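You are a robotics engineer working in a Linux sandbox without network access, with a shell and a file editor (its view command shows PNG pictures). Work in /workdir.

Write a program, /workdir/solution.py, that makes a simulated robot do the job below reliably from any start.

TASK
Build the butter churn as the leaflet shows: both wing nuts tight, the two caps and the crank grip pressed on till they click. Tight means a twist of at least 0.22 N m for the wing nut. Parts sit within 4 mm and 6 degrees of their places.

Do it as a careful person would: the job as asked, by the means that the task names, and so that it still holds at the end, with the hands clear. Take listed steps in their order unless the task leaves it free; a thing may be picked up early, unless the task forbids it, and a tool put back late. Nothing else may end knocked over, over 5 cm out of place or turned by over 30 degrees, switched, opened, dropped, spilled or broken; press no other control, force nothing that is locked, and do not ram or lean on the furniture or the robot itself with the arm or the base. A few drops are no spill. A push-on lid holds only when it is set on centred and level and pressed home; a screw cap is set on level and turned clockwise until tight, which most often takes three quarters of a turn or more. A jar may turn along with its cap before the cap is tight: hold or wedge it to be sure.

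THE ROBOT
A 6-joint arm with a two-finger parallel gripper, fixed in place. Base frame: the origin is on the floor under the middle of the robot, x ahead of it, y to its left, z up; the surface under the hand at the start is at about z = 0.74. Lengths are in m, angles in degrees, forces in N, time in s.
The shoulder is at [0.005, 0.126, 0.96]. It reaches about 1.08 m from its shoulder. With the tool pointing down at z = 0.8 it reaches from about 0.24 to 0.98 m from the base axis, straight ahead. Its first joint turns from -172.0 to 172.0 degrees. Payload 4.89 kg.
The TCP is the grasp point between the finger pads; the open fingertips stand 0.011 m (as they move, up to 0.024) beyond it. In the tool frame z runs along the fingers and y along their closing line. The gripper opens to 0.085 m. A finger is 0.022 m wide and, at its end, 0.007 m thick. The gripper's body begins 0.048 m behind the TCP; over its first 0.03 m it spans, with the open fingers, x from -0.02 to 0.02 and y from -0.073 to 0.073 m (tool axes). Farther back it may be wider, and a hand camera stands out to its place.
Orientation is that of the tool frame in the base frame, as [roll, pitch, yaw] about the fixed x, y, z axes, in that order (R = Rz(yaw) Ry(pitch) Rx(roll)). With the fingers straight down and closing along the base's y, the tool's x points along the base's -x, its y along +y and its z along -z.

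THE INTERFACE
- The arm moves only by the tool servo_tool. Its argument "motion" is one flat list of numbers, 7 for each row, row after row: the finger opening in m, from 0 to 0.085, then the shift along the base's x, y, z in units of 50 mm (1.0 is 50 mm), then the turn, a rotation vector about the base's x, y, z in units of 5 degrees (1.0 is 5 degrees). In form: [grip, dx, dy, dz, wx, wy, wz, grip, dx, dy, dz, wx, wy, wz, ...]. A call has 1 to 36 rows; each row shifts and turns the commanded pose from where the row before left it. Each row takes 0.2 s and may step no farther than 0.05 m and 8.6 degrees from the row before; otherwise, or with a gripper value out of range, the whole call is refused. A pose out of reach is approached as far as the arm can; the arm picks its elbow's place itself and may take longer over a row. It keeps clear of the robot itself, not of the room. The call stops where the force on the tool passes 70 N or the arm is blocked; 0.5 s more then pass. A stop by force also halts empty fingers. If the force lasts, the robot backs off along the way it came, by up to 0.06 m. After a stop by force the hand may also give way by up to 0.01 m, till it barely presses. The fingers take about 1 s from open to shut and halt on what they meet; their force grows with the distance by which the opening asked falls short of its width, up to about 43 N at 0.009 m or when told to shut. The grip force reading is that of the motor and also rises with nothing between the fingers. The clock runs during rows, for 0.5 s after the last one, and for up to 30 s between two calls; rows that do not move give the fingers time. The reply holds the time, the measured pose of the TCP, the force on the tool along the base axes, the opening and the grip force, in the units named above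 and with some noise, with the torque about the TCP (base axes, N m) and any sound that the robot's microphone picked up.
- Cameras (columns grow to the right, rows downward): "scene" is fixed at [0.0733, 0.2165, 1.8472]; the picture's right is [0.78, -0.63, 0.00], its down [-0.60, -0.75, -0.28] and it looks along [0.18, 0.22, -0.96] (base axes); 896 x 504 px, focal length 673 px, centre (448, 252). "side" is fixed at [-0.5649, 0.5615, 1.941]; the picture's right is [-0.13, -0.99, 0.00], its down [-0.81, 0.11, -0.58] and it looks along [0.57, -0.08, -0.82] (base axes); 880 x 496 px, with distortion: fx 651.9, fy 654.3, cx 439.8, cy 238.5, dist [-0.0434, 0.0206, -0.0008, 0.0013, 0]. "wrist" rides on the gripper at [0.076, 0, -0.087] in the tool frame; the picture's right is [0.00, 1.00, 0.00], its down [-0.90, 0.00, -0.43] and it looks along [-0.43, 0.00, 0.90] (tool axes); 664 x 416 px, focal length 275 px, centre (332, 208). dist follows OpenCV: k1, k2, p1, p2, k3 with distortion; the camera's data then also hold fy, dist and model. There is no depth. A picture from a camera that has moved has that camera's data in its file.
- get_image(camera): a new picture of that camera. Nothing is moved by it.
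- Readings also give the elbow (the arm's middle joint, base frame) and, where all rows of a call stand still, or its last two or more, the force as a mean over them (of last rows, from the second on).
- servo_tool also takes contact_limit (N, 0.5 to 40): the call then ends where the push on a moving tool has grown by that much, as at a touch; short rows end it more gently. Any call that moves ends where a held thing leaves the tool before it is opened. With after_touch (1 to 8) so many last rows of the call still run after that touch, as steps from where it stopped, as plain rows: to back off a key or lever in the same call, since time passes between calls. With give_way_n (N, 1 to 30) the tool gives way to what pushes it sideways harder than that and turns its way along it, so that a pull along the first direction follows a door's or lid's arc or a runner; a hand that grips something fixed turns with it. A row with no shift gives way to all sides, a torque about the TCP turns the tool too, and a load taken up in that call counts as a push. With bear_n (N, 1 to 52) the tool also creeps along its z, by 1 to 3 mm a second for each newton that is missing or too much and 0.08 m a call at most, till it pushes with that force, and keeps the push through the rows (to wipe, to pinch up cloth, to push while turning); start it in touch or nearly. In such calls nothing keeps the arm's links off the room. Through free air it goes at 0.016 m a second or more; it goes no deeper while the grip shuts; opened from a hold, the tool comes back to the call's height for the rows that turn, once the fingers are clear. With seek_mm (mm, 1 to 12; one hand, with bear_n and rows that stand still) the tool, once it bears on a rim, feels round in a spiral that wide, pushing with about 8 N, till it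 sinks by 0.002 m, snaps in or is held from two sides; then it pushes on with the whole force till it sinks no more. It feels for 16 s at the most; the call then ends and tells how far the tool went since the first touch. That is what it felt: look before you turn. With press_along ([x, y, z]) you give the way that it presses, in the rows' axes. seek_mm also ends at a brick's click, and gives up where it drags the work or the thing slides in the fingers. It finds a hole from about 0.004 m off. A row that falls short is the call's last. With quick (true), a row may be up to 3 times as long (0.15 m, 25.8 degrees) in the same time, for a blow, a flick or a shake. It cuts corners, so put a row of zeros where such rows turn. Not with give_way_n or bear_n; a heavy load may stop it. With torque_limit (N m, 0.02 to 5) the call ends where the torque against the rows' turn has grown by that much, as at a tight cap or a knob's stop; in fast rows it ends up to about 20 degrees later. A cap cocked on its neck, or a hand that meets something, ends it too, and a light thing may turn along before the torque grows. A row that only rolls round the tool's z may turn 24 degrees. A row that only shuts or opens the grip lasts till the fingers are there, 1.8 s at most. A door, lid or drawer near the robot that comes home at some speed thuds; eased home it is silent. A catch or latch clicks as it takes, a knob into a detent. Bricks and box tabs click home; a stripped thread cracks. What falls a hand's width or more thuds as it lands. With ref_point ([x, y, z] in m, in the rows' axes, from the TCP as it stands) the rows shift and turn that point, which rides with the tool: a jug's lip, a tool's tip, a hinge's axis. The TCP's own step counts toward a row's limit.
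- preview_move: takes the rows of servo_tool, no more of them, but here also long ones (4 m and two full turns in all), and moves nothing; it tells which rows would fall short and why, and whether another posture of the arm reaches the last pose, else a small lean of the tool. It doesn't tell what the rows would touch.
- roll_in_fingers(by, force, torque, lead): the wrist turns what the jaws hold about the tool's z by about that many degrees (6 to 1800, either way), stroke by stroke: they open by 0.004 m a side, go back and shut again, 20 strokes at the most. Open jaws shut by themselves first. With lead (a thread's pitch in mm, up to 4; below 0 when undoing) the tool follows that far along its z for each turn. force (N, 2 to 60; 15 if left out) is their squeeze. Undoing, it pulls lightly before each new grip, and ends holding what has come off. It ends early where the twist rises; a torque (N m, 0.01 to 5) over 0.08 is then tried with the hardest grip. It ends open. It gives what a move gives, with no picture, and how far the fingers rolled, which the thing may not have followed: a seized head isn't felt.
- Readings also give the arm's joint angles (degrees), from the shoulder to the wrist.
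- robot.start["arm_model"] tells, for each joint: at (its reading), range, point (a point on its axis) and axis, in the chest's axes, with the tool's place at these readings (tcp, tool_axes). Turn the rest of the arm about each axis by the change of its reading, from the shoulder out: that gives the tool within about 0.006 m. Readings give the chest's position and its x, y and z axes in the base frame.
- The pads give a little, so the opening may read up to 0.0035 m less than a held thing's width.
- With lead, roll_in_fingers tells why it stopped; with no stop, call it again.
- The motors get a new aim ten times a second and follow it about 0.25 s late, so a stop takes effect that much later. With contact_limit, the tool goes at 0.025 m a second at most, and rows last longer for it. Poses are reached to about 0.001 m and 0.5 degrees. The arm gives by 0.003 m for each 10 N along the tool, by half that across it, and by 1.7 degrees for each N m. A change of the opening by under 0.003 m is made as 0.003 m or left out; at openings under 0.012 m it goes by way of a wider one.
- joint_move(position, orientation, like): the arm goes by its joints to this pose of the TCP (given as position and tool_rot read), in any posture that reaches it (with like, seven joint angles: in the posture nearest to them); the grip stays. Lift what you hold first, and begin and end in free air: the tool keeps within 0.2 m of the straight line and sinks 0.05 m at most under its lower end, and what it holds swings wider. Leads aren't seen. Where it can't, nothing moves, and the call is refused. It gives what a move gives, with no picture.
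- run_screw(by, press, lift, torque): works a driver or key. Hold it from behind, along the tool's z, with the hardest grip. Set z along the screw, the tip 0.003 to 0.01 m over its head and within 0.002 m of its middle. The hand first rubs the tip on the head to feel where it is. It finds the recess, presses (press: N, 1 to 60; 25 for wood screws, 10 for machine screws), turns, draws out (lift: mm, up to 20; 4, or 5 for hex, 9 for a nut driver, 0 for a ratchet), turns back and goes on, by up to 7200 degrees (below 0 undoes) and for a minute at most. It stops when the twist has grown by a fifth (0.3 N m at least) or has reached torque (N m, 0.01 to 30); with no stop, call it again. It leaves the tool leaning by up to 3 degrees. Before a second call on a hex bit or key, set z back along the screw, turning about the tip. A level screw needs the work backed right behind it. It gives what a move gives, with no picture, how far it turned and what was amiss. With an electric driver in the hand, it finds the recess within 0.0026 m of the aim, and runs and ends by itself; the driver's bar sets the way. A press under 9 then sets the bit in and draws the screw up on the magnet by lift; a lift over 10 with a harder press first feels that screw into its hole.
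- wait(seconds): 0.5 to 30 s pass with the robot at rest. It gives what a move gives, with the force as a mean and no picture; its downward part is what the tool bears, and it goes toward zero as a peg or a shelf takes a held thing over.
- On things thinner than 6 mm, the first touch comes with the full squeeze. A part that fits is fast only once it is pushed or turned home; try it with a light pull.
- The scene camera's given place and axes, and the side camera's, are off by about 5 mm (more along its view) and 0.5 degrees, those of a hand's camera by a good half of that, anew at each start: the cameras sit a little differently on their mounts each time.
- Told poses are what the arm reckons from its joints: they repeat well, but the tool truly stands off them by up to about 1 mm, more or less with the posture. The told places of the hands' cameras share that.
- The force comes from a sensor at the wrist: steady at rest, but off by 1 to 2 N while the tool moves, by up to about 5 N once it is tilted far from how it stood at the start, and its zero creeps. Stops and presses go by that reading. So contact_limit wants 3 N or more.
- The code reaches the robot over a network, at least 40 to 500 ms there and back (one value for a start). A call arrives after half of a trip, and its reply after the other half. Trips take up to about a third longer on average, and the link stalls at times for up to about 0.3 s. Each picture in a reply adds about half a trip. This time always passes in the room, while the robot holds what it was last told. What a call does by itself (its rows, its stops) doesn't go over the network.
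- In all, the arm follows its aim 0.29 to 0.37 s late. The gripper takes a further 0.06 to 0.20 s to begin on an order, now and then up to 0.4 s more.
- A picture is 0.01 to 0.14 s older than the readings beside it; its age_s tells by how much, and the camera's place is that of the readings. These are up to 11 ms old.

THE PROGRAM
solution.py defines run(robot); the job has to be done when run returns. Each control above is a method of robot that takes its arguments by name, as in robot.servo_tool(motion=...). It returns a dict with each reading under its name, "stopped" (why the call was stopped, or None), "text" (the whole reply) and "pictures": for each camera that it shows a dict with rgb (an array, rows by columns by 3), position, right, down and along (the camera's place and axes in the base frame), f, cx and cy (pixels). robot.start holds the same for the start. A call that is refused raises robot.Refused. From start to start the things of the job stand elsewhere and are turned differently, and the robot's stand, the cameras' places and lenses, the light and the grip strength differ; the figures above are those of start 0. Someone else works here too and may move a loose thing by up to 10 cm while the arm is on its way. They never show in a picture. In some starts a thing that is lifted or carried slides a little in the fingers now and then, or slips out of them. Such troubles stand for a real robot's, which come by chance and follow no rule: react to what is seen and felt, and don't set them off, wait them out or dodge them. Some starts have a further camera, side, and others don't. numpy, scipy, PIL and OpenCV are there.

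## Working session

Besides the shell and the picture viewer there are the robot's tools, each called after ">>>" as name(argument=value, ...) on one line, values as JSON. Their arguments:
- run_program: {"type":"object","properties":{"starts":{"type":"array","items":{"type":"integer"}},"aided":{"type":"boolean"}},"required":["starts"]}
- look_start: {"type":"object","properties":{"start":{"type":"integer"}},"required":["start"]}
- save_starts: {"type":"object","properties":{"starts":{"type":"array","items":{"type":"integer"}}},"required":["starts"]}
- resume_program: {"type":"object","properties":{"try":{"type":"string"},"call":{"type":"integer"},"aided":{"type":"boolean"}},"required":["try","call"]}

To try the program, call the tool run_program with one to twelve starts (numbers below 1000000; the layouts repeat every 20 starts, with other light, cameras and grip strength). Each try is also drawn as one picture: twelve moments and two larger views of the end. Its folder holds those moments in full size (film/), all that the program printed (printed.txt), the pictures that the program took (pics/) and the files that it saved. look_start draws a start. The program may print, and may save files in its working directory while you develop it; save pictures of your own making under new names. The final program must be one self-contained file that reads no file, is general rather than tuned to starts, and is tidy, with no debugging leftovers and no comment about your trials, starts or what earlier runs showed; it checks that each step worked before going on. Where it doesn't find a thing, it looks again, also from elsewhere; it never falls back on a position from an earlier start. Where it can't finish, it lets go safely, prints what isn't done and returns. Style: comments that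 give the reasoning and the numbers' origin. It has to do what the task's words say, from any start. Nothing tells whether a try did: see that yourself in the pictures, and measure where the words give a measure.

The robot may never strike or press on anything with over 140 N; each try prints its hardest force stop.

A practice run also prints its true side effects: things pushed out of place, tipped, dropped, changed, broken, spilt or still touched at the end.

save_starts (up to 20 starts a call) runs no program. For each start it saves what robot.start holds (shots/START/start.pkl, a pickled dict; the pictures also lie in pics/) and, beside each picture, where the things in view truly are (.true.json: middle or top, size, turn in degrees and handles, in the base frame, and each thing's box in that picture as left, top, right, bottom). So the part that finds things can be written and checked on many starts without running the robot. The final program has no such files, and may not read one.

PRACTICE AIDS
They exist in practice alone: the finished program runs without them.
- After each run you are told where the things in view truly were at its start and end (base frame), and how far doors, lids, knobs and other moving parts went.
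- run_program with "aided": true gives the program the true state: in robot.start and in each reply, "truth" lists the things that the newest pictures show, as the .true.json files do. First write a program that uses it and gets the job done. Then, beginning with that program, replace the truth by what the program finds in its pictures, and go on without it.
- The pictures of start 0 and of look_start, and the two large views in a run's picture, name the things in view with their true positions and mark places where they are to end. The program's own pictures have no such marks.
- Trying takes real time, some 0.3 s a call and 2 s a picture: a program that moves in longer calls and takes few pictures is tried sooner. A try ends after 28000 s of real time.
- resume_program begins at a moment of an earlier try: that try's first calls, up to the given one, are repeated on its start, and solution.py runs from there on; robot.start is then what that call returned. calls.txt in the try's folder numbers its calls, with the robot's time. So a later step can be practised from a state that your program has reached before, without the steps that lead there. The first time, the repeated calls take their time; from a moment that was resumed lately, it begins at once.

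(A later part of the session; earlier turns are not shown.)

```bash
cd /workdir; cat src/3_vision.py
```

```text
# ------------------------------------------------------------------------------------------ vision

TOOL = frame(turn=(0, 180, 0))   # the tool frame in the hand frame
OPEN = 85.0

# The wrist camera in the hand frame, by its drawing; its axes are the picture's right, down and along.
MOUNT = TOOL @ frame((76.33, 0, -86.66), (0, -25.43, 0)) @ at(yaw=90)

# Straight stretches of the fully open hand's outline as this camera sees it, in the tool frame (the
# -y finger; the other is its mirror image). Measured once from the gripper's pictures.
HAND_OUTLINE = np.array([
    [[-11.18, -42.82, 6.05], [-11.17, -42.76, -24.79]], [[11.15, -48.00, 7.07], [10.99, -42.67, 6.98]],
    [[6.78, -42.31, 9.77], [-4.19, -42.42, 10.03]], [[16.67, -30.80, -47.96], [16.68, -24.24, -55.63]],
    [[10.19, -14.32, -48.92], [10.18, -8.79, -48.92]], [[12.00, -72.96, -48.76], [11.93, -73.98, -41.30]],
    [[7.35, -65.65, -33.60], [7.30, -61.41, -31.96]], [[7.01, -56.03, -22.05], [7.04, -56.02, -12.91]],
    [[10.17, -6.60, -49.27], [10.14, -1.29, -50.67]]])


def finger_length(opening):
    """How far the fingertips stand below the TCP: they swing on links as the hand shuts."""
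    return float(np.interp(opening, [0, 20, 30, 45, 60, 85], [23.8, 23.9, 23.3, 21.7, 18.9, 11.0]))


def hand_blocks(opening):
    """The pads, the links behind them and the palm as boxes (low corner, high corner) in the hand frame."""
    tip, half = -finger_length(opening), opening / 2
    blocks = [((-20, -45, 48), (20, 45, 80))]
    for low, high in (((-11, half, tip), (11, half + 7.5, tip + 38)),
                      ((-11, half + 3, tip + 19), (11, half + 15, tip + 38)),
                      ((-14, half, tip + 38), (14, half + 31, 60))):
        blocks += [(low, high), ((low[0], -high[1], low[2]), (high[0], -low[1], high[2]))]
    return np.array(blocks, float)


def sample(image, pixels):
    """The image's values at any array of pixel positions."""
    flat = pixels.reshape(-1, pixels.shape[-2], 2).astype(np.float32)
    values = cv2.remap(image, flat, None, cv2.INTER_LINEAR, borderMode=cv2.BORDER_REPLICATE)
    return values.reshape(*pixels.shape[:-1], -1)


class View:
    """A wrist picture with the pose of the hand that took it."""

    def __init__(self, picture, hand, mount, opening):
        self.image = cv2.GaussianBlur(picture["rgb"].astype(np.float32), (0, 0), 0.7)
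        self.focal = picture["f"]
        self.centre = np.array([picture["cx"], picture["cy"]]) - 0.5
        self.hand, self.mount, self.opening = hand, mount, opening
        self.free = np.zeros(self.image.shape[:2], np.uint8)
        self.free[3:-3, 3:-3] = 1
        for low, high in hand_blocks(opening):
            self.cover(apply(hand, np.stack(np.meshgrid(*np.c_[low - 0.7, high + 0.7]), -1).reshape(-1, 3)))

    def cover(self, corners):
        """Marks what lies behind a body with these corners as not shown."""
        cv2.fillConvexPoly(self.free, cv2.convexHull(np.int32(self.project(corners))), 0)

    @property
    def camera(self):
        return self.hand @ self.mount

    @property
    def eye(self):
        return self.camera[:3, 3]

    def project(self, points):
        local = apply(inv(self.camera), points)
        return local[..., :2] / np.maximum(local[..., 2:], 1.0) * self.focal + self.centre

    def shows(self, pixels):
        """Which pixels lie in the picture and are not covered by the hand."""
        rows, columns = self.free.shape
        pixels = np.rint(pixels).astype(int)
        return self.free[np.clip(pixels[..., 1], 0, rows - 1), np.clip(pixels[..., 0], 0, columns - 1)] > 0

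    def normals(self, points, directions):
        """Pixels of edge points, and the unit normals of their edges in the picture."""
        pixels = self.project(points)
        along = self.project(points + 0.1 * directions) - pixels
        along /= norm(along, axis=1, keepdims=True) + 1e-9
        return pixels, np.c_[along[:, 1], -along[:, 0]]

    def find_edges(self, pixels, normals, reach):
        """Offset and strength of the strongest edge within about `reach` pixels along each normal."""
        steps = np.arange(-reach - 1, reach + 1.01, 0.5)
        line = pixels[:, None] + normals[:, None] * steps[:, None]
        beside = np.c_[-normals[:, 1], normals[:, 0]][:, None] * 0.7
        profile = sum(sample(self.image, line + k * beside) for k in (-1, 0, 1)) / 3
        slope = norm(profile[:, 2:] - profile[:, :-2], axis=2)
        before, here, after, steps = slope[:, :-2], slope[:, 1:-1], slope[:, 2:], steps[2:-2]
        peaks = here * (here >= before) * (here >= after)
        best = np.arange(len(pixels)), np.argmax(peaks * np.exp(-0.5 * (steps / (0.8 * reach)) ** 2), 1)
        bend = np.minimum(before[best] - 2 * here[best] + after[best], -1e-6)
        return steps[best[1]] + np.clip(0.25 * (before[best] - after[best]) / bend, -0.5, 0.5), peaks[best]


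def visible_edges(shape, pose, view, others):
    """The shape's edges (points, directions, weights; base frame) that the view shows past `others`."""
    points, directions, weights = shape.edges(apply(inv(pose), view.eye))
    points, directions = apply(pose, points), directions @ pose[:3, :3].T
    seen = view.shows(view.project(points))
    for other in others:
        if norm(other.pose[:2, 3] - pose[:2, 3]) < other.shape.radius + shape.radius + 150 and seen.any():
            into = inv(other.pose)
            seen[seen] = ~other.shape.hides(apply(into, points[seen]), apply(into, view.eye), 0.3)
    return points[seen], directions[seen], weights[seen]


def fit(shape, pose, views, spread, others=(), pivot=None, reaches=(5, 3, 2, 2)):
    """Moves `pose` until the shape's edges lie on those in the views.

    `spread` is how far it is thought to be off: along and about the axes of `pivot` (by default its own).
    Returns the pose and the share of the model's edges that the pictures confirm.
    """
    pivot = pose if pivot is None else pivot
    local, step, share = inv(pivot) @ pose, np.zeros(6), 0.0
    prior = 1 / (np.array(spread, float) + 1e-4) ** 2

    def posed(step):
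        return pivot @ frame(step[:3], step[3:]) @ local

    for reach in reaches:
        pose, rows = posed(step), []
        for view in views:
            points, directions, weights = visible_edges(shape, pose, view, others)
            if len(points):
                pixels, normals = view.normals(points, directions)
                offsets, strengths = view.find_edges(pixels, normals, reach)
                own = apply(inv(pose), points)
                slopes = [np.sum((view.project(apply(posed(step + 0.01 * axis), own)) - pixels) * normals, 1) / 0.01
                          for axis in np.eye(6)]
                rows.append(np.c_[np.transpose(slopes), offsets, strengths, weights])
        if not rows:
            return pose, 0.0
        rows = np.vstack(rows)
        slopes, (offsets, strengths, weights) = rows[:, :6], rows[:, 6:].T
        # Picture grain makes slopes of up to 3 grey levels a pixel; from 20 on an edge is as good as any.
        trust = weights * np.clip((strengths - 2) / 18, 0, 1)
        change = np.zeros(6)
        for width in np.geomspace(reach, max(0.3, reach / 8), 5):
            # An edge is good to 0.25 pixel, but neighbours err alike: hence 0.7 pixel for each point.
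            weighted = slopes.T * trust / (1 + ((offsets - slopes @ change) / width) ** 2) / 0.7 ** 2
            change = np.linalg.solve(weighted @ slopes + np.diag(prior), weighted @ offsets - prior * step)
        step = step + change
        confirmed = np.clip((strengths - 2) / 4, 0, 1) * np.exp(-0.5 * ((offsets - slopes @ change) / 0.6) ** 2)
        share = np.sum(weights * confirmed) / (np.sum(weights) + 5)
    return posed(step), share


def calibrate(views):
    """The camera's true mount, from where it sees the open hand; it sits some mm off its drawing."""
    # Most views show the light table behind the dark hand, so a high percentile gives a clean outline.
    grey = np.percentile([view.image.mean(2) for view in views], 70, axis=0).astype(np.float32)
    ends = apply(TOOL, np.vstack([HAND_OUTLINE, HAND_OUTLINE[:, ::-1] * [1, -1, 1]]))
    points = (ends[:, :1] + (ends[:, 1:] - ends[:, :1]) * np.linspace(0, 1, 10)[:, None]).reshape(-1, 3)
    directions = np.repeat(ends[:, 1] - ends[:, 0], 10, 0) / 10
    probe = copy(views[0])
    probe.hand = np.eye(4)
    # Unknown are the mount's shift and turn, and how far blur shifts a dark-to-light edge, in pixels.
    prior = 1 / np.array([1.7, 1.7, 3.6, 0.2, 0.2, 0.2, 0.3]) ** 2

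    def seen_with(step):
        probe.mount = MOUNT @ frame(step[:3], step[3:6])
        return probe.normals(points, directions)

    def rises(pixels, normals, span):
        half = normals * span / 2
        return np.maximum(sample(grey, pixels + half) - sample(grey, pixels - half), 0)[..., 0]

    def refine(step):
        for reach in (6, 4, 3, 2, 2):
            pixels, normals = seen_with(step)
            slopes = np.c_[np.transpose([np.sum((seen_with(step + 0.01 * axis)[0] - pixels) * normals, 1) / 0.01
                                         for axis in np.eye(7)[:6]]), np.ones(len(points))]
            steps = np.arange(-reach, reach + 0.01, 0.25)
            rise = rises(pixels[:, None] + normals[:, None] * steps[:, None], normals[:, None], 1)
            peak = steps[np.argmax(rise * np.exp(-0.5 * (steps / reach) ** 2), 1)]
            around = rise ** 2 * (abs(steps - peak[:, None]) <= 1.5)
            offsets = around @ steps / (around.sum(1) + 1e-9) - step[6]
            trust = np.clip(rise.max(1) / 8, 0, 1) * np.all(abs(pixels - probe.centre) < probe.centre - 4, 1)
            change = np.zeros(7)
            for width in np.geomspace(reach, max(0.2, reach / 8), 6):
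                weighted = slopes.T * trust / (1 + ((offsets - slopes @ change) / width) ** 2) / 0.25 ** 2
                change = np.linalg.solve(weighted @ slopes + np.diag(prior), weighted @ offsets - prior * step)
            step = step + change
        return trust @ np.exp(-0.5 * ((offsets - slopes @ change) / 0.3) ** 2), step

    # A mm is 4 pixels on the hand's near parts, more than a fit can bridge. So a grid of shifts comes first.
    ranges = [np.arange(-most, most + 0.1, 1.2) for most in (7.2, 7.2, 13.2, 0, 0, 0, 0)]
    shifts = np.stack(np.meshgrid(*ranges), -1).reshape(-1, 7)
    contrast = [np.minimum(rises(*seen_with(shift), 8), 25).sum() for shift in shifts]
    _, step = max((refine(shift) for shift in shifts[np.argsort(contrast)[-8:]]), key=lambda result: result[0])
    return MOUNT @ frame(step[:3], step[3:6])


def likeness(colours, colour):
    """0 to 1: how well colours match a given one. Lamps change brightness far more than they change hue."""
    ratio = np.log((colours + 10) / (np.array(colour, np.float32) + 10))
    brightness = ratio.mean(-1, keepdims=True)
    return np.exp(-0.5 * ((brightness[..., 0] / 0.5) ** 2 + (norm(ratio - brightness, axis=-1) / 0.2) ** 2))


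def edginess(view, pixels):
    """0 to 1: whether the picture has an edge at these pixels. Grain and soft shadows make a contrast of under 0.15."""
    around = sample(view.image, pixels[:, None] + 2.5 * towards(np.arange(0, 360, 60)).T)
    contrast = norm(np.ptp(around, axis=1), axis=1) / (norm(around.mean(1), axis=1) + 20)
    return np.clip((contrast - 0.15) / 0.2, 0, 1)


def colour_match(shape, pose, views):
    """How well the shape's top faces have their colours, in the view where they match best."""
    matches = []
    for view in views:
        eye, found = apply(inv(pose), view.eye), []
        for slab in (slab for slab in shape.slabs if slab.colour):
            inward = np.c_[-slab.tangents[:, 1], slab.tangents[:, 0]] * min(-0.8 * slab.distances.min(), 3)
            points = np.c_[slab.rim + inward, np.full(len(inward), slab.top)]
            pixels = view.project(apply(pose, points[~shape.hides(points, eye, -0.4)]))
            found += list(likeness(sample(view.image, pixels), slab.colour)[view.shows(pixels)]) if len(pixels) else []
        matches += [np.median(found)] if found else []
    return max(matches, default=0.0) if any(slab.colour for slab in shape.slabs) else 1.0


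def grain(image):
    """The direction of an image's edges as (cos, sin) of twice its angle, fading where they are faint."""
    image = cv2.GaussianBlur(image, (0, 0), 0.6).reshape(*image.shape[:2], -1)
    down, right = np.gradient(image, axis=(0, 1))
    scale = np.sum(right ** 2 + down ** 2, 2) + 5.0 ** 2
    return np.sum(right ** 2 - down ** 2, 2) / scale, np.sum(2 * right * down, 2) / scale


def scan(shape, view, base, centre, half, count):
    """The likeliest poses of the shape standing at height `base`, within `half` of `centre` in x and y.

    The picture is redrawn as seen from straight above, once for each slab's height, and matched against
    the slabs' outlines and colours at every place and turn.
    """
    pixel = (view.eye[2] - base) / view.focal
    cell = max(pixel, min(shape.radius / 14, 3.0))
    reach = int(shape.radius / cell) + 3
    line = np.arange(-int(half / cell) - reach, int(half / cell) + reach + 1) * cell
    grid = np.stack(np.meshgrid(centre[0] + line, centre[1] + line, [0.0]), -1)[:, :, 0]
    patch = np.stack(np.meshgrid(*[np.arange(-reach, reach + 1) * cell] * 2, [0.0]), -1)[:, :, 0]
    image = cv2.GaussianBlur(view.image, (0, 0), 0.4 * cell / pixel)
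    layers = []
    for slab in shape.slabs:
        if base + slab.top < view.eye[2] - 40:
            pixels = view.project(grid + [0, 0, base + slab.top])
            colours, shown = sample(image, pixels), view.shows(pixels).astype(np.float32)
            layers.append((slab, [part * shown for part in grain(colours)],
                           slab.colour and likeness(colours, slab.colour) * shown))

    def match(field, template):
        return cv2.filter2D(field, -1, np.float32(template), borderType=cv2.BORDER_CONSTANT)

    turns = max(1, int(np.ceil(np.radians(shape.period) * shape.radius / (3 * cell))))
    scores = []
    for yaw in np.arange(turns) * shape.period / turns:
        own = apply(at(yaw=-yaw), patch)
        edges, edge_total, tint, tint_total = 0, 0, 0, 0
        for slab, directions, tints in layers:
            inside = np.clip(0.5 - slab.distance(own) / cell, 0, 1)
            bare = np.all([other.distance(own) > -1 for other in shape.slabs if other.top > slab.top], 0)
            for field, template in zip(directions, grain(np.float32(20 * inside))):
                edges, edge_total = edges + match(field, template * bare), edge_total + np.sum((template * bare) ** 2)
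            if slab.colour:
                tint, tint_total = tint + match(tints, inside * bare), tint_total + np.sum(inside * bare)
        scores.append(edges / edge_total * (tint / tint_total if tint_total else 1))
    best, poses = np.max(scores, 0), []
    for _ in range(count):
        row, column = np.unravel_index(np.argmax(best), best.shape)
        turn = np.argmax([score[row, column] for score in scores])
        poses.append(at(*grid[row, column, :2], base, turn * shape.period / turns))
        best[norm(grid - grid[row, column], axis=2) < min(shape.radius, 25)] = -1
    return poses
```

```bash
cd /workdir; cat src/5_bench.py; cat dev/drop.py; cat dev/x9.py; cat dev/t31.py
```

```text
# ------------------------------------------------------------------------------------------- bench

TABLE = 740.0
SURVEY_HEIGHT = 1025.0   # of the TCP: the open fingertips pass 9 over the leaflet, the tallest thing on the table
KIT = [POT, LID, SEAT, BRIDGE, WHEEL, DASHER, DASHER, GEAR, WASHER, BUSH, GRIP, SPACER, AXLE_CAP, SHAFT_CAP,
       NUT, NUT, SHAFT]
ON_STICKS = (SEAT, WASHER, BRIDGE)          # flat parts are laid out on wooden sticks, 8 high, to be gripped
PITCH = {WHEEL: 12, GEAR: 30, DASHER: 60}   # turns by which a part's teeth or blades repeat
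# Scores are shares of a part's edges. It gets 0.45 to 0.9 where it is, and under 0.3 at a place where it isn't;
# but the best of the many places that a search tries may get 0.4, and 0.5 on the leaflet's print.
SEEN, LIKELY, SURE = 0.35, 0.42, 0.55
CLEARLY = 0.12   # by so much a looser fit has to be better; it gains up to 0.1 by its freedom alone


class Thing:
    """A part on the bench and where it was last seen."""

    def __init__(self, shape, pose):
        self.shape, self.pose, self.built = shape, pose, False

    def covers(self, pose):
        return self.shape.clearance(apply(inv(self.pose), [[*pose[:2, 3], self.pose[2, 3]]]))[0] < 0 \
            or norm((pose - self.pose)[:2, 3]) < min(self.shape.radius, 50)


def identify(shape, pose, views, others):
    """Fits the shape near `pose` to the nearest views. Returns the pose and a score from 0 to 1."""
    middle = apply(pose, [0, 0, shape.height / 2])
    views = sorted((view for view in views if view.shows(view.project(middle))),
                   key=lambda view: norm(view.eye[:2] - middle[:2]))[:4]
    if len(views) < 2:   # only from two places can a thing be told from its picture on the leaflet
        return pose, 0.0
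    lean = 6 if shape is BRIDGE else 0   # long enough to lie across a tray's rim
    rise = 0 if shape is SHAFT else 5    # its upright edges tell nothing of its height
    pose, share = fit(shape, pose, views, (3, 3, rise, lean, lean, 5 if shape.period else 0), others,
                      reaches=(8, 6, 4, 3, 2, 2) if shape.radius > 45 else (4, 3, 2, 2))
    if shape in KIT and shape.radius > 30 and SEEN - CLEARLY < share < SURE:   # wide enough to show a lean from afar
        pose, share = or_askew(shape, pose, share, views, others)
    return pose, share * np.sqrt(colour_match(shape, pose, views))


def amid_print(pose, view):
    """Whether over a fifth of the ground round a small part is edges, as on the leaflet; a tray has a tenth."""
    pixels = view.project(apply(pose, [(*xy, 0) for radius in range(18, 60, 6) for xy in circle(radius)]))
    shown = view.shows(pixels)
    return edginess(view, pixels) @ shown > 0.2 * shown.sum()


def best_fit(shape, starts, views, spread, others=(), lead=0.02, **options):
    """Like fit, from several starting poses. The first start wins unless another is better by `lead`."""
    spread = np.array(spread) * [1, 1, 1, 1, 1, shape.period != ROUND]
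    fits = [fit(shape, pose, views, spread, others, **options) for pose in starts]
    return max(fits, key=lambda result: result[1] + lead * (result is fits[0]))


def or_askew(shape, pose, share, views, others):
    """The fit as given, unless the part clearly lies with one side up on a stick or a rim (8 high)."""
    top, lean = apply(pose, [0, 0, shape.height]), np.degrees(8 / (shape.radius + 10))
    starts = [frame(top, (*lean * towards(angle), 0)) @ at(z=-shape.height, yaw=yaw_of(pose))
              for angle in range(0, 360, 60)]
    askew, askew_share = best_fit(shape, starts, views, (2, 2, 2, 4, 4, 3), others)
    return (askew, askew_share) if askew_share > share + CLEARLY and shape is not SHAFT else (pose, share)


def with_turns(shape, poses):
    """The poses, each also turned either way: a fit bridges only a third of a tooth, or about 8 degrees."""
    third = min(PITCH.get(shape, 45), 45) / 3
    turns = (0, -third, third) if 0 < shape.period and shape.radius < 45 else (0,)
    return [pose @ at(yaw=turn) for pose in poses for turn in turns]


def true_turn(shape, pose, view):
    """Of the turns in which its teeth or blades look alike, the one whose pin or square hole the view shows."""
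    twins = [pose @ at(yaw=turn) for turn in range(0, shape.period, PITCH[shape])]
    if shape is WHEEL:   # the steel pin mirrors the red wheel, but for its top
        top = np.c_[circle(2, 0, CRANK_Y), np.full(72, shape.height)]
        colours = np.array([sample(view.image, view.project(apply(twin, top))).mean(0) for twin in twins])
        return twins[np.argmin(colours[:, 0] / colours.sum(1))]
    hole = Shape("hole", 90, Slab(shape.height, shape.height, diamond(8.1)))
    return max(twins, key=lambda twin: fit(hole, twin, [view], (0.3, 0.3, 0.5, 0, 0, 0.5), reaches=(2, 2))[1])


def leans(pose, view):
    """Poses that the shaft may have: it stands loose in its socket, with its tip up to 16 off either way."""
    upright = level(pose)
    tips = scan(Shape("tip", 90, *SHAFT.slabs[2:]), view, upright[2, 3], upright[:2, 3], 16, count=8)
    turns = [np.degrees(np.cross([0, 0, 1], (tip - upright)[:3, 3])) / SHAFT.height for tip in tips]
    return [frame(upright[:3, 3], turn) @ at(yaw=yaw_of(upright)) for turn in [(0, 0, 0), *turns]]


class Bench:
    """Knows where things are, and moves the hand between them."""

    def __init__(self, robot):
        self.arm = Arm(robot)
        self.things = []
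        self.held, self.in_hand = None, None

    def others(self, thing=None):
        """What may be in the way of `thing`, the part in the fingers included."""
        if self.held:
            self.held.pose = self.arm.pose @ self.in_hand
        return [other for other in self.things if other is not thing]

    def safe_height(self, start, end):
        """The lowest TCP height at which the hand and its load pass over everything between two places."""
        hang, girth = finger_length(self.arm.width), 60.0
        if self.held:
            hang = max(hang, -self.in_hand[2, 3]) + self.held.shape.radius * np.sin(np.radians(tilt_of(self.in_hand)))
            girth = max(girth, norm(self.in_hand[:2, 3]) + self.held.shape.radius)
        way, height = np.linspace(start[:2, 3], end[:2, 3], 40), TABLE + 30 + hang
        for thing in self.others(self.held):
            gap = norm(way - thing.pose[:2, 3], axis=1).min() - thing.shape.radius
            top = thing.pose[2, 3] + thing.shape.height + 15
            # The camera stands out to 110 from the fingers, but no lower than 50 above the TCP.
            height = max(height, top + hang if gap < girth + 10 else top - 50 if gap < 120 else 0)
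        return height

    def travel(self, goal):
        """Up, across and down to `goal`; where the hand dips in between things, it feels its way."""
        start = self.arm.aim
        height = max(self.safe_height(start, goal), start[2, 3], goal[2, 3])
        corners = [within_reach(at(z=height - pose[2, 3]) @ pose) for pose in (start, goal) if pose[2, 3] < height - 1]
        dip = max(self.safe_height(goal, goal) - 12 - goal[2, 3], 0)
        self.arm.move(*corners, at(z=dip) @ goal)
        if dip and self.arm.run(path(self.arm.aim, goal, 4) + [goal], contact_limit=8):
            raise Trouble("the hand met something on its way down")

    def rise(self):
        """Straight up until the hand and its load are above all that stands there."""
        self.arm.lift(max(self.safe_height(self.arm.aim, self.arm.aim) - self.arm.aim[2, 3], 0), pace=20)

    def survey(self, places, heading):
        """Pictures from high above these places."""
        views, height = [], SURVEY_HEIGHT
        if self.held:
            height -= self.in_hand[2, 3]
        else:
            self.arm.opening = OPEN
        for place in places:
            self.travel(within_reach(at(*place[:2], height, heading)))
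            views.append(self.arm.look())
            for slab in self.held.shape.slabs if self.held else ():
                views[-1].cover(apply(self.arm.pose @ self.in_hand,
                                      [(*xy, z) for xy in slab.loops[0] for z in (slab.bottom, slab.top)]))
        return views

    def spot(self, shape, views, searched):
        """Looks for a loose part of this shape, not yet known, in the `searched` ones of the views."""
        base = TABLE + (10 if shape in ON_STICKS else 4 if shape in KIT else 0)   # a tray's floor is 4 thick
        lowest = TABLE - (4 if shape in KIT else 15)   # the stand is sought before the camera is calibrated
        known, tried = self.others(self.held), []
        best, best_score = None, LIKELY
        for view in searched:
            for pose in scan(shape, view, base, view.hand[:2, 3], 230, count=4):
                if any(thing.covers(pose) for thing in known) or any(norm(pose - old) < 2 for old in tried):
                    continue
                tried.append(pose)
                pose, score = identify(shape, pose, views, known)
                # Print may match a small part by chance, and the hand must not go low at the leaflet.
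                doubtful = score < SURE and shape.radius < 20 and shape is not SHAFT and amid_print(pose, view)
                if score > best_score and lowest < pose[2, 3] < TABLE + 35 and not doubtful \
                        and not any(thing.covers(pose) for thing in known):
                    best, best_score = pose, score
        if best is None:
            return None
        self.things.append(Thing(shape, best))
        return self.things[-1]

    def seen_again(self, thing):
        """Whether two new pictures from right above bear out a find; if not, it is forgotten."""
        place, heading = thing.pose[:2, 3], bearing(thing.pose[:2, 3])
        views = self.survey([place + way * towards(heading) for way in (-45, 45)], heading)
        if identify(thing.shape, thing.pose, views, self.others(thing))[1] < SEEN:
            self.things.remove(thing)
        return thing in self.things

    def search(self, shape, around):
        """Looks for a part from above `around`, then from ever farther off."""
        views = []
        for distance, count in ((40, 2), (200, 6), (400, 12)):
            for angle in bearing(around) + 90 + np.arange(count) * 360 / count:
                place = around[:2] + distance * towards(angle)
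                views += self.survey([place], bearing(place))
                thing = len(views) > 1 and self.spot(shape, views, views[-2:])
                if thing and (shape not in KIT or self.seen_again(thing)):
                    return thing, views
        raise Trouble(f"the {shape.name} is nowhere to be seen")

    def take_stock(self):
        """Finds the stand and the parts beside it, and calibrates the camera on the way."""
        # The scene camera was put up to watch the work, so the search begins where it points.
        scene = self.arm.robot.start["pictures"]["scene"]
        eye, along = 1000 * np.array(scene["position"]), np.array(scene["along"])
        self.arm.lift(max(SURVEY_HEIGHT - self.arm.pose[2, 3], 0))
        stand, views = self.search(STAND, eye + along * (TABLE - eye[2]) / along[2])
        # The stand looks the same from both sides; its y axis is taken to point away from the robot.
        if abs(wrap(yaw_of(stand.pose) + 90 - bearing(stand.pose[:2, 3]))) > 90:
            stand.pose = stand.pose @ at(yaw=180)
        stand.built = True
        # One view covers about 400 x 300; these overlap, so that all within an arm's length is seen twice.
        places = [(side * x, y, 0) for side in (-1, 1)
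                  for x, y in ((210, -130), (380, -90), (380, 130), (210, 110))[::-side]]
        sides = self.survey(apply(stand.pose, places), yaw_of(stand.pose) + 90)
        views += sides
        self.arm.mount = calibrate(views)
        for view in views:
            view.mount = self.arm.mount
        stand.pose, _ = identify(STAND, stand.pose, views, ())
        for shape in KIT:
            self.spot(shape, views, sides)

# dev: opens the fingers at a chosen row of the carry
DROP = dict(left=None)
_arun = Arm.run
def arun(self, poses, **limits):
    job = JOBS[-1]
    if DROP['left'] is None or not job.held or norm((self.aim @ job.in_hand - job.built(STAND).pose)[:2, 3]) > 135 and norm((poses[-1] @ job.in_hand - job.built(STAND).pose)[:2, 3]) > 135:
        return _arun(self, poses, **limits)
    over = [i for i, p in enumerate(poses) if norm((p @ job.in_hand - job.built(STAND).pose)[:2, 3]) < 135]
    if len(over) <= DROP['left']:
        DROP['left'] -= len(over); return _arun(self, poses, **limits)
    cut = over[DROP['left']]; DROP['left'] = None; was = self.opening
    _arun(self, poses[:cut + 1], **limits)
    p = (self.pose @ job.in_hand - job.seat(DROP['step']))[:3, 3]
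    print(f"DROP {job.held.shape.name} off {norm(p[:2]):.0f} up {p[2]:.0f}")
    self.opening = self.width + 8; _arun(self, [self.aim] * 3)
    _arun(self, [at(z=h) @ self.aim for h in (10, 20, 30)])
    self.opening = max(was, 0); _arun(self, [self.aim] * 3)
    self.stopped = 'test drop'; return True
Arm.run = arun
def seeded(robot): return np.random.default_rng(int(abs(robot.start['pictures']['scene']['position'][0]) * 1e5))
# dev: opens the fingers at a chosen row of the carry
DROP = dict(left=None)
_arun = Arm.run
def arun(self, poses, **limits):
    job = JOBS[-1]
    if DROP['left'] is None or not job.held or norm((self.aim @ job.in_hand - job.built(STAND).pose)[:2, 3]) > 135 and norm((poses[-1] @ job.in_hand - job.built(STAND).pose)[:2, 3]) > 135:
        return _arun(self, poses, **limits)
    over = [i for i, p in enumerate(poses) if norm((p @ job.in_hand - job.built(STAND).pose)[:2, 3]) < 135]
    if len(over) <= DROP['left']:
        DROP['left'] -= len(over); return _arun(self, poses, **limits)
    cut = over[DROP['left']]; DROP['left'] = None; was = self.opening
    _arun(self, poses[:cut + 1], **limits)
    p = (self.pose @ job.in_hand - job.seat(DROP['step']))[:3, 3]
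    print(f"DROP {job.held.shape.name} off {norm(p[:2]):.0f} up {p[2]:.0f}")
    self.opening = self.width + 8; _arun(self, [self.aim] * 3)
    _arun(self, [at(z=h) @ self.aim for h in (10, 20, 30)])
    self.opening = max(was, 0); _arun(self, [self.aim] * 3)
    self.stopped = 'test drop'; return True
Arm.run = arun
def seeded(robot): return np.random.default_rng(int(abs(robot.start['pictures']['scene']['position'][0]) * 1e5))
def run(robot):
    job = Job(Proxy(robot, 0)); rng = seeded(robot)
    def f():
        job.take_stock()
        DROP.update(left=int(rng.uniform(0, 60)), step=STEPS[0])
        try: job.carry_out(STEPS[0]); print('seat done')
        except Trouble as e: print('GIVEN UP', e)
        job.withdraw()
    guarded(f)
from lib import *
import re,collections
from multiprocessing import Pool
SH={s.name:s for s in [STAND,*KIT]}
def one(run):
    V,C,mount=pickle.load(open(run+'/views.pkl','rb')); view=lambda n:View(V[n][0],V[n][1],mount,V[n][2]); out=[]
    for l in open(run+'/log.txt'):
        m=re.match(r'\s+(\d+) confirm (.*) v\[(\d+), (\d+)\] ([\d.]+)',l)
        if not m: continue
        i,name=int(m[1]),m[2]; shape=SH[name]
        if shape in (SEAT,SHAFT): continue
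        n,_,pose,oth,share,seat=C[i]; others=[Thing(SH[k],p) for k,p in oth]; vs=[view(int(m[3])),view(int(m[4]))]
        sp=np.array((1,1,.5,.7,.7,3*(shape.period!=ROUND)))
        r=[]
        for h in (0,8,16,-8,-12):
            p,s=fit(shape,at(z=h)@seat,vs,sp,others if h>=0 else [o for o in others]); r+=[s,(p-seat)[2,3]]
        out.append((run.split('/')[-1],name,r))
    return out
if __name__=='__main__':
    runs=sorted(r for p in ('030','033','036') for r in glob.glob(f'/workdir/runs/{p}_*'))
    with Pool(2) as p: R=sum(p.map(one,runs),[])
    pickle.dump(R,open('t31.pkl','wb'))
    by=collections.defaultdict(list)
    for run,name,r in R: by[name].append(r)
    for name,a in by.items():
        a=np.array(a); s=a[:,::2]; z=a[:,1::2]
        far=abs(z)>3.5
        up=np.where(far[:,1:3],s[:,1:3],0).max(1); dn=np.where(far[:,3:5],s[:,3:5],0).max(1)
        print(f'{name:14s} n={len(a)} seat min {s[:,0].min():.2f} med {np.median(s[:,0]):.2f} | seat-raised min {np.sort(s[:,0]-up)[:3]} med {np.median(s[:,0]-up):.2f} | seat-lowered min {np.sort(s[:,0]-dn)[:3]} med {np.median(s[:,0]-dn):.2f}')
```

```bash
cd /workdir; grep -h "confirm seat\|confirm rubber" runs/04[67]_*/log.txt runs/050_*/log.txt runs/039_*/log.txt 2>/dev/null | awk '{print}' | head -60; ls runs | tail -12; cat dev/debug.py
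```

```text
  60 confirm rubber seat v[15, 16] 0.63 [ 271.54  416.79  763.97    0.3     0.08 -104.6 ] d [-1.04 -0.68  0.02  0.3   0.08 -0.  ]
  75 confirm rubber seat v[15, 16] 0.60 [341.14 440.32 764.21   0.02  -0.01 -98.8 ] d [-0.99 -0.16 -0.02  0.02 -0.01  0.  ]
  42 confirm rubber seat v[15, 16] 0.60 [ 548.26  505.98  763.69   -0.03    0.11 -148.4 ] d [-1.24 -0.33 -0.02 -0.03  0.11  0.  ]
  89 confirm rubber seat v[15, 16] 0.63 [ 472.56  485.6   764.34   -0.21    0.06 -103.9 ] d [-1.22 -1.07 -0.05 -0.21  0.06 -0.  ]
  61 confirm rubber seat v[17, 18] 0.61 [ 456.91  465.31  764.43   -0.11    0.21 -103.77] d [ 0.22 -0.66 -0.12 -0.11  0.21  0.  ]
  61 confirm rubber seat v[15, 16] 0.66 [438.   518.16 764.24   0.53  -0.03 -84.  ] d [-0.14 -1.02  0.05  0.53 -0.03 -0.  ]
  58 confirm rubber seat v[15, 16] 0.63 [ 447.69  403.28  764.02    0.21   -0.02 -104.72] d [ 0.09  0.32 -0.    0.21 -0.02  0.  ]
  49 confirm rubber seat v[15, 16] 0.61 [ 262.17  488.79  764.22   -0.12    0.09 -120.4 ] d [-0.66 -0.56 -0.05 -0.12  0.09  0.  ]
  61 confirm rubber seat v[15, 16] 0.69 [ 278.14  528.61  763.8     0.29    0.   -119.6 ] d [ 0.25  0.03 -0.01  0.29  0.   -0.  ]
  81 confirm rubber seat v[15, 16] 0.68 [445.68 439.37 764.38   0.13   0.11 -93.  ] d [ 0.23 -0.19 -0.05  0.13  0.11 -0.  ]
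  62 confirm rubber seat v[15, 16] 0.60 [ 454.16  489.65  763.45   -0.25    0.02 -140.61] d [-1.24 -0.69 -0.05 -0.25  0.02 -0.  ]
  68 confirm rubber seat v[15, 16] 0.68 [406.52 357.27 764.09  -0.09   0.17 -30.  ] d [-0.79 -0.75 -0.04 -0.09  0.17 -0.  ]
  99 confirm rubber seat v[24, 25] 0.62 [412.66 511.17 763.79   0.29  -0.01 -85.25] d [-0.76 -0.5   0.01  0.29 -0.01  0.  ]
  171 confirm rubber seat v[109, 110] 0.17 [361.34 372.11 763.96  -0.05  -0.05 142.85] d [-1.38  4.04 -0.   -0.05 -0.05 -0.  ]
  172 confirm rubber seat v[110] 0.16 [361.16 370.53 763.97  -0.01  -0.   142.85] d [-1.56  2.47  0.   -0.01 -0.    0.  ]
  57 confirm rubber seat v[14, 15] 0.28 [ 258.67  468.    764.11    0.11    0.01 -137.5 ] d [-0.75  0.17 -0.02  0.11  0.01  0.  ]
  58 confirm rubber seat v[15] 0.20 [ 259.57  468.39  764.14    0.04   -0.02 -137.5 ] d [ 0.15  0.56  0.02  0.04 -0.02 -0.  ]
  73 confirm rubber seat v[23, 24] 0.60 [258.51 467.06 764.3   -0.06  -0.22  12.1 ] d [-0.47 -0.29  0.01 -0.06 -0.22  0.  ]
  50 confirm rubber seat v[14, 15] 0.19 [ 550.67  510.83  763.79    0.09    0.09 -148.3 ] d [0.14 3.13 0.01 0.09 0.09 0.  ]
  51 confirm rubber seat v[15] 0.22 [ 552.31  509.53  763.79    0.03    0.04 -148.3 ] d [ 1.77  1.83  0.01  0.03  0.04 -0.  ]
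  78 confirm rubber seat v[23, 24] 0.61 [550.3  507.33 763.98  -0.03  -0.24 -13.81] d [ 0.13  0.53 -0.03 -0.03 -0.24  0.  ]
  66 confirm rubber seat v[14, 15] 0.33 [ 438.33  518.9   763.68    0.08   -0.08 -128.69] d [-0.2  -0.35 -0.01  0.08 -0.08 -0.  ]
  67 confirm rubber seat v[15] 0.38 [ 438.81  519.02  763.69    0.01   -0.01 -128.69] d [ 0.28 -0.23  0.    0.01 -0.01  0.  ]
  59 confirm rubber seat v[14, 15] 0.21 [ 262.5   491.21  763.95   -0.01    0.02 -150.4 ] d [-0.99  2.11  0.01 -0.01  0.02  0.  ]
  60 confirm rubber seat v[15] 0.28 [ 265.72  489.81  763.97    0.05    0.05 -150.4 ] d [2.23 0.71 0.02 0.05 0.05 0.  ]
  93 confirm rubber seat v[23, 24] 0.59 [263.58 489.01 764.09  -0.14  -0.13  -0.72] d [ 0.39  0.35 -0.04 -0.14 -0.13 -0.  ]
047_start610
047_start611
048_start610
049_start610
050_start0
050_start10
050_start13
050_start16
050_start19
050_start2
050_start5
050_start7

# ======================================================================= development hooks only
import pickle, os, time, traceback, sys
np.set_printoptions(precision=2, suppress=True, linewidth=170)
SHAPES = {s.name: s for s in [STAND, *KIT]}
LOG = open('log.txt', 'w'); CROPS = []; VIEWS = []
import builtins
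def log(*a): builtins.print(*a, file=LOG, flush=True)
def six(T): return np.r_[T[:3, 3], turn_of(inv(level(T)) @ T)[:2], yaw_of(T)]
class Proxy:
    def __init__(s, r, n): s.r, s.n, s.start, s.Refused = r, n, r.start, r.Refused
    def __getattr__(s, name):
        def f(**k):
            s.n += 1; r = getattr(s.r, name)(**k)
            lim = {a: b for a, b in k.items() if a != 'motion'}
            if name != 'get_image':
                extra = [l.replace('the force on the tool changed by as much as was asked; the commanded pose now lies on the row\'s line, as far along as the tool got', 'TOUCH') for l in r['text'].split('\n') if l.split(':')[0] not in KNOWN]
                m = [l for l in r['text'].split('\n') if l.startswith('mean force')]
                if lim and lim!={'contact_limit':8} or extra or r['stopped'] or VERBOSE: log(f'   #{s.n}', name[:5], lim, np.array(r['position']) * 1000, 'yaw', round(wrap(r['tool_rot'][2] + 180), 1), 'F', m[0][12:] if m else r['ft_force'], 'T', r['ft_torque'], 'w', round(r['gripper_width'] * 1000, 1), r['gripper_force'], extra or '')
            return r
        return f
KNOWN = {'stops so far', 'mean force', 'clock', 'position', 'tool_rot', 'ft_force', 'ft_torque', 'gripper_width', 'gripper_force', 'joint angles', 'elbow', "joints allow a turn about the tool's z of", 'chest position', 'chest axes'}
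VERBOSE = False
def logged(inner):
    def f(shape, pose, views, spread, others=(), **k):
        out, share = inner(shape, pose, views, spread, others, **k)
        fr = sys._getframe(1); who = fr.f_code.co_name
        if who == '<genexpr>': who = 'proud'
        if who == 'measure': who = fr.f_back.f_code.co_name
        if who not in ('identify', 'best_fit', '<listcomp>', '<lambda>', 'true_turn'):
            pose = pose[0] if isinstance(pose, list) else pose
            v = views[-1]; ref = inv(v.hand) if who == 'check_hold' else np.eye(4); d = six(ref @ out) - six(ref @ pose); d[5] = wrap(d[5])
            log(f'  {len(CROPS)} {who} {shape.name} v{[getattr(x, "n", -1) for x in views]} {share:.2f}', six(ref @ out), 'd', d)
            CROPS.append((v.n, shape.name, out, [(o.shape.name, o.pose.copy()) for o in others], share, pose))
        return out, share
    return f
fit = logged(fit); best_fit = logged(best_fit)
_feel = Arm.feel
def feel(self, goal, *a):
    short = _feel(self, goal, *a); log(f'   short {sys._getframe(1).f_code.co_name} {short:.1f}', (self.pose - goal)[:2, 3]); return short
Arm.feel = feel
_print = builtins.print
def print(*a, **k):
    if 'file' not in k: log('!!', *a)
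    _print(*a, **k)
_look = Arm.look
def look(self):
    r = self.robot; got = []
    class Tap:
        def get_image(s, **k): got.append(r.get_image(**k)); return got[0]
    self.robot = Tap()
    try: v = _look(self)
    finally: self.robot = r
    v.n = len(VIEWS); VIEWS.append((got[0]['pictures']['wrist'], v.hand, v.opening)); return v
Arm.look = look
def save(job, tag):
    a = job.arm
    pickle.dump(dict(n=a.robot.n, things=[(t.shape.name, t.pose, t.built) for t in job.things], held=job.things.index(job.held) if job.held else None,
                     rest={k: v for k, v in job.__dict__.items() if k not in ('arm', 'things', 'held', 'placed')}, arm={k: v for k, v in a.__dict__.items() if k != 'robot'}), open(f'state_{tag}.pkl', 'wb'))
    log(f'== {tag} call {a.robot.n} real {time.time() - T0:.0f} sim', a.text.split('\n')[0], 'clicks', a.clicks)
def load(robot, path):
    S = pickle.load(open(path, 'rb')); job = Job(Proxy(robot, S['n'])); job.arm.__dict__.update(S['arm']); job.__dict__.update(S['rest']); job.tried_headings = []
    for n, p, b in S['things']: job.things.append(Thing(SHAPES[n], p)); job.things[-1].built = b
    job.held = None if S['held'] is None else job.things[S['held']]
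    return job
T0 = time.time()
def finish(job):
    pickle.dump((VIEWS, CROPS, job.arm.mount), open('views.pkl', 'wb'))

_carry = Job.carry_out
def carry(self, step):
    save(self, str(STEPS.index(step))); log('#####', step.shape.name); _carry(self, step)
Job.carry_out = carry
JOBS = []
_init = Job.__init__
def init(self, robot): _init(self, robot); JOBS.append(self)
Job.__init__ = init
_run = run
def guarded(f):
    try: f()
    except Exception: traceback.print_exc(file=LOG); builtins.print(traceback.format_exc()[-300:])
    save(JOBS[-1], 'end'); finish(JOBS[-1])
def run(robot): guarded(lambda: _run(Proxy(robot, 0)))
def resume(robot, folder, first, last=17):
    job = load(robot, f'/workdir/runs/{folder}/state_{first}.pkl')
    def f():
        for step in STEPS[first:last]: job.carry_out(step)
        if last == 17: job.set_crank()
        job.withdraw()
    guarded(f)
```

```bash
cd /workdir; for r in runs/0[2-4]*_*/log.txt; do grep -h "confirm rubber" $r | tail -1 | sed -E 's/.*\] ([0-9.]+) \[.*/\1/' ; done | sort -n | uniq -c; grep -n "SEAT = \|STAND = " -A6 src/2_shapes.py; cat dev/t33.py; cat dev/lib.py
```

```text
      2 0.27
      1 0.50
      1 0.55
      1 0.58
      3 0.59
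      7 0.60
      6 0.61
      7 0.62
     14 0.63
      7 0.64
     12 0.65
      7 0.66
      9 0.67
      4 0.68
      1 0.69
128:STAND = Shape("stand", 180,
129-              Slab(0, 23.3, box(228.7, 154.4), colour=GREEN),
130-              Slab(24, 36, circle(55.5), circle(52.5)),
131-              *(Slab(bottom, top, circle(radius, x)) for x in (-POST_X, POST_X)
132-                for bottom, top, radius in ((24, 152.5, 6.8), (152.5, 156, 14.7), (156, 179.5, 3.9))))
133:SEAT = Shape("rubber seat", ROUND, Slab(0, 5, circle(50.1), circle(35.7), colour=BLACK))
134-POT = Shape("pot", ROUND,
135-            Slab(19, 105, circle(58), circle(56.9)), Slab(0, 8, circle(49.7)),
136-            Slab(8, 17.3, circle(9), circle(3.8), colour=(175, 170, 150)))
137-SHAFT = Shape("shaft", 90,
138-              Slab(0, 18, circle(3.5)), Slab(18, 21.2, circle(8.55), colour=(185, 190, 187)),
139-              Slab(21.2, 164, diamond(8)), Slab(164, 170.7, circle(3.9)), Slab(170.7, 173, circle(2.3)))
"""take_stock offline on the pictures of finished runs"""
from t16 import *
from multiprocessing import Pool
class B(Bench):
    def __init__(s): s.things=[]; s.held=None
def one(run):
    s=int(run.split('start')[1])
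    ns=[int(f.split('/')[-1][:3]) for f in sorted(glob.glob(f'/workdir/runs/{run}/pics/*wrist.png'))][1:]
    vs=[]
    for n in ns:
        v=pic(run,n,MOUNT,85)
        if v.hand[2,3]<1020: break
        vs.append(v)
    vs=vs[:10] if len(vs)<=10 else vs
    m=calibrate(vs)
    for v in vs: v.mount=m
    tp=true_poses(s); st=[p for sh,p,_ in tp if sh is STAND][0]
    b=B(); b.things.append(Thing(STAND,identify(STAND,st,vs,())[0])); out=[]
    for shape in KIT:
        known=list(b.things); t=b.spot(shape,vs,vs[-8:])
        if t is None: out.append((shape.name,None,None,None)); continue
        d=min(norm((p-t.pose)[:2,3]) for sh,p,_ in tp if sh is shape)
        sc=identify(shape,t.pose,vs,known)[1]
        out.append((shape.name,d,sc,t.pose))
    print(run,len(vs),'missed',[o[0] for o in out if o[1] is None],'far',[(o[0],round(o[1]),round(o[2],2)) for o in out if o[1] and o[1]>8],'low',[(o[0],round(o[2],2)) for o in out if o[2] and o[2]<.53],flush=True)
    return run,out
if __name__=='__main__':
    runs=sorted(r.split('/')[-1] for p in sys.argv[1:] for r in glob.glob(f'/workdir/runs/{p}_*'))
    with Pool(2) as p: R=p.map(one,runs,1)
    pickle.dump(R,open('t33.pkl','wb'))
import sys,glob,pickle,time,json; sys.path.insert(0,'/workdir/dev')
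for _f in sorted(glob.glob('/workdir/src/[0-9]_*.py')): exec(compile(open(_f).read(),_f,'exec'))
from sheet import sheet,lab
from tab import truth
np.set_printoptions(precision=2,suppress=True,linewidth=170)
def handpose(c,r):
    T=np.eye(4); T[:3,:3]=Rotation.from_matrix(np.array([c['right'],c['down'],c['along']]).T@MOUNT[:3,:3].T).as_matrix(); T[:3,3]=np.array(r['position'])*1000; return T
def survey(s):
    pics=pickle.load(open(f'/workdir/runs/010_start{s}/pics.pkl','rb'))[0]
    vs=[View(c,handpose(c,r),MOUNT,85) for c,r,_ in pics]
    m=calibrate(vs)
    return [View(c,handpose(c,r),m,85) for c,r,_ in pics]
def crop(v,items,size=300,pad=8,gamma=.7,text=''):
    """items: list of (shape,pose,others)"""
    uv=[v.project(visible_edges(sh,p,v,o)[0]) for sh,p,o in items]
    a=np.vstack(uv) if sum(map(len,uv)) else np.array([[0,0],[663,415.]])
    lo=np.clip(a.min(0)-pad,0,[640,400]).astype(int); hi=np.clip(a.max(0)+pad,lo+10,[664,416]).astype(int); s=size/max(hi-lo)
    im=cv2.resize((255*(np.clip(v.image[lo[1]:hi[1],lo[0]:hi[0]],0,255)/255)**gamma).astype(np.uint8),None,fx=s,fy=s,interpolation=cv2.INTER_CUBIC)
    for k,u in enumerate(uv):
        for q in (u-lo+.5)*s-.5: cv2.circle(im,(int(q[0]*16),int(q[1]*16)),10,[(0,255,255),(255,0,255),(255,255,0)][k%3],-1,cv2.LINE_AA,4)
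    return lab(im,text)
KIND={'churn stand':STAND,'rubber seat':SEAT,'churn pot':POT,'square shaft':SHAFT,'wooden dasher':DASHER,'wooden spacer':SPACER,'splash lid':LID,'churn bridge':BRIDGE,'flanged bush':BUSH,'small gear':GEAR,'thrust washer':WASHER,'crank wheel':WHEEL,'wing nut':NUT,'shaft cap':SHAFT_CAP}
def true_poses(s):
    out=[]
    for t in truth(s%20):
        sh=KIND[t['name']]; T=at(t['centre'][0]*1000,t['centre'][1]*1000,t['foot_top_z'][0]*1000,t['yaw'])
        if sh is BRIDGE: T=T@at(0,25.3)
        if sh is WHEEL: out+=[(AXLE_CAP,T@at(-30.6,119.3),0),(GRIP,T@at(27.4,119.4),0)]
        out.append((sh,T,t['tilt']))
    return out
```

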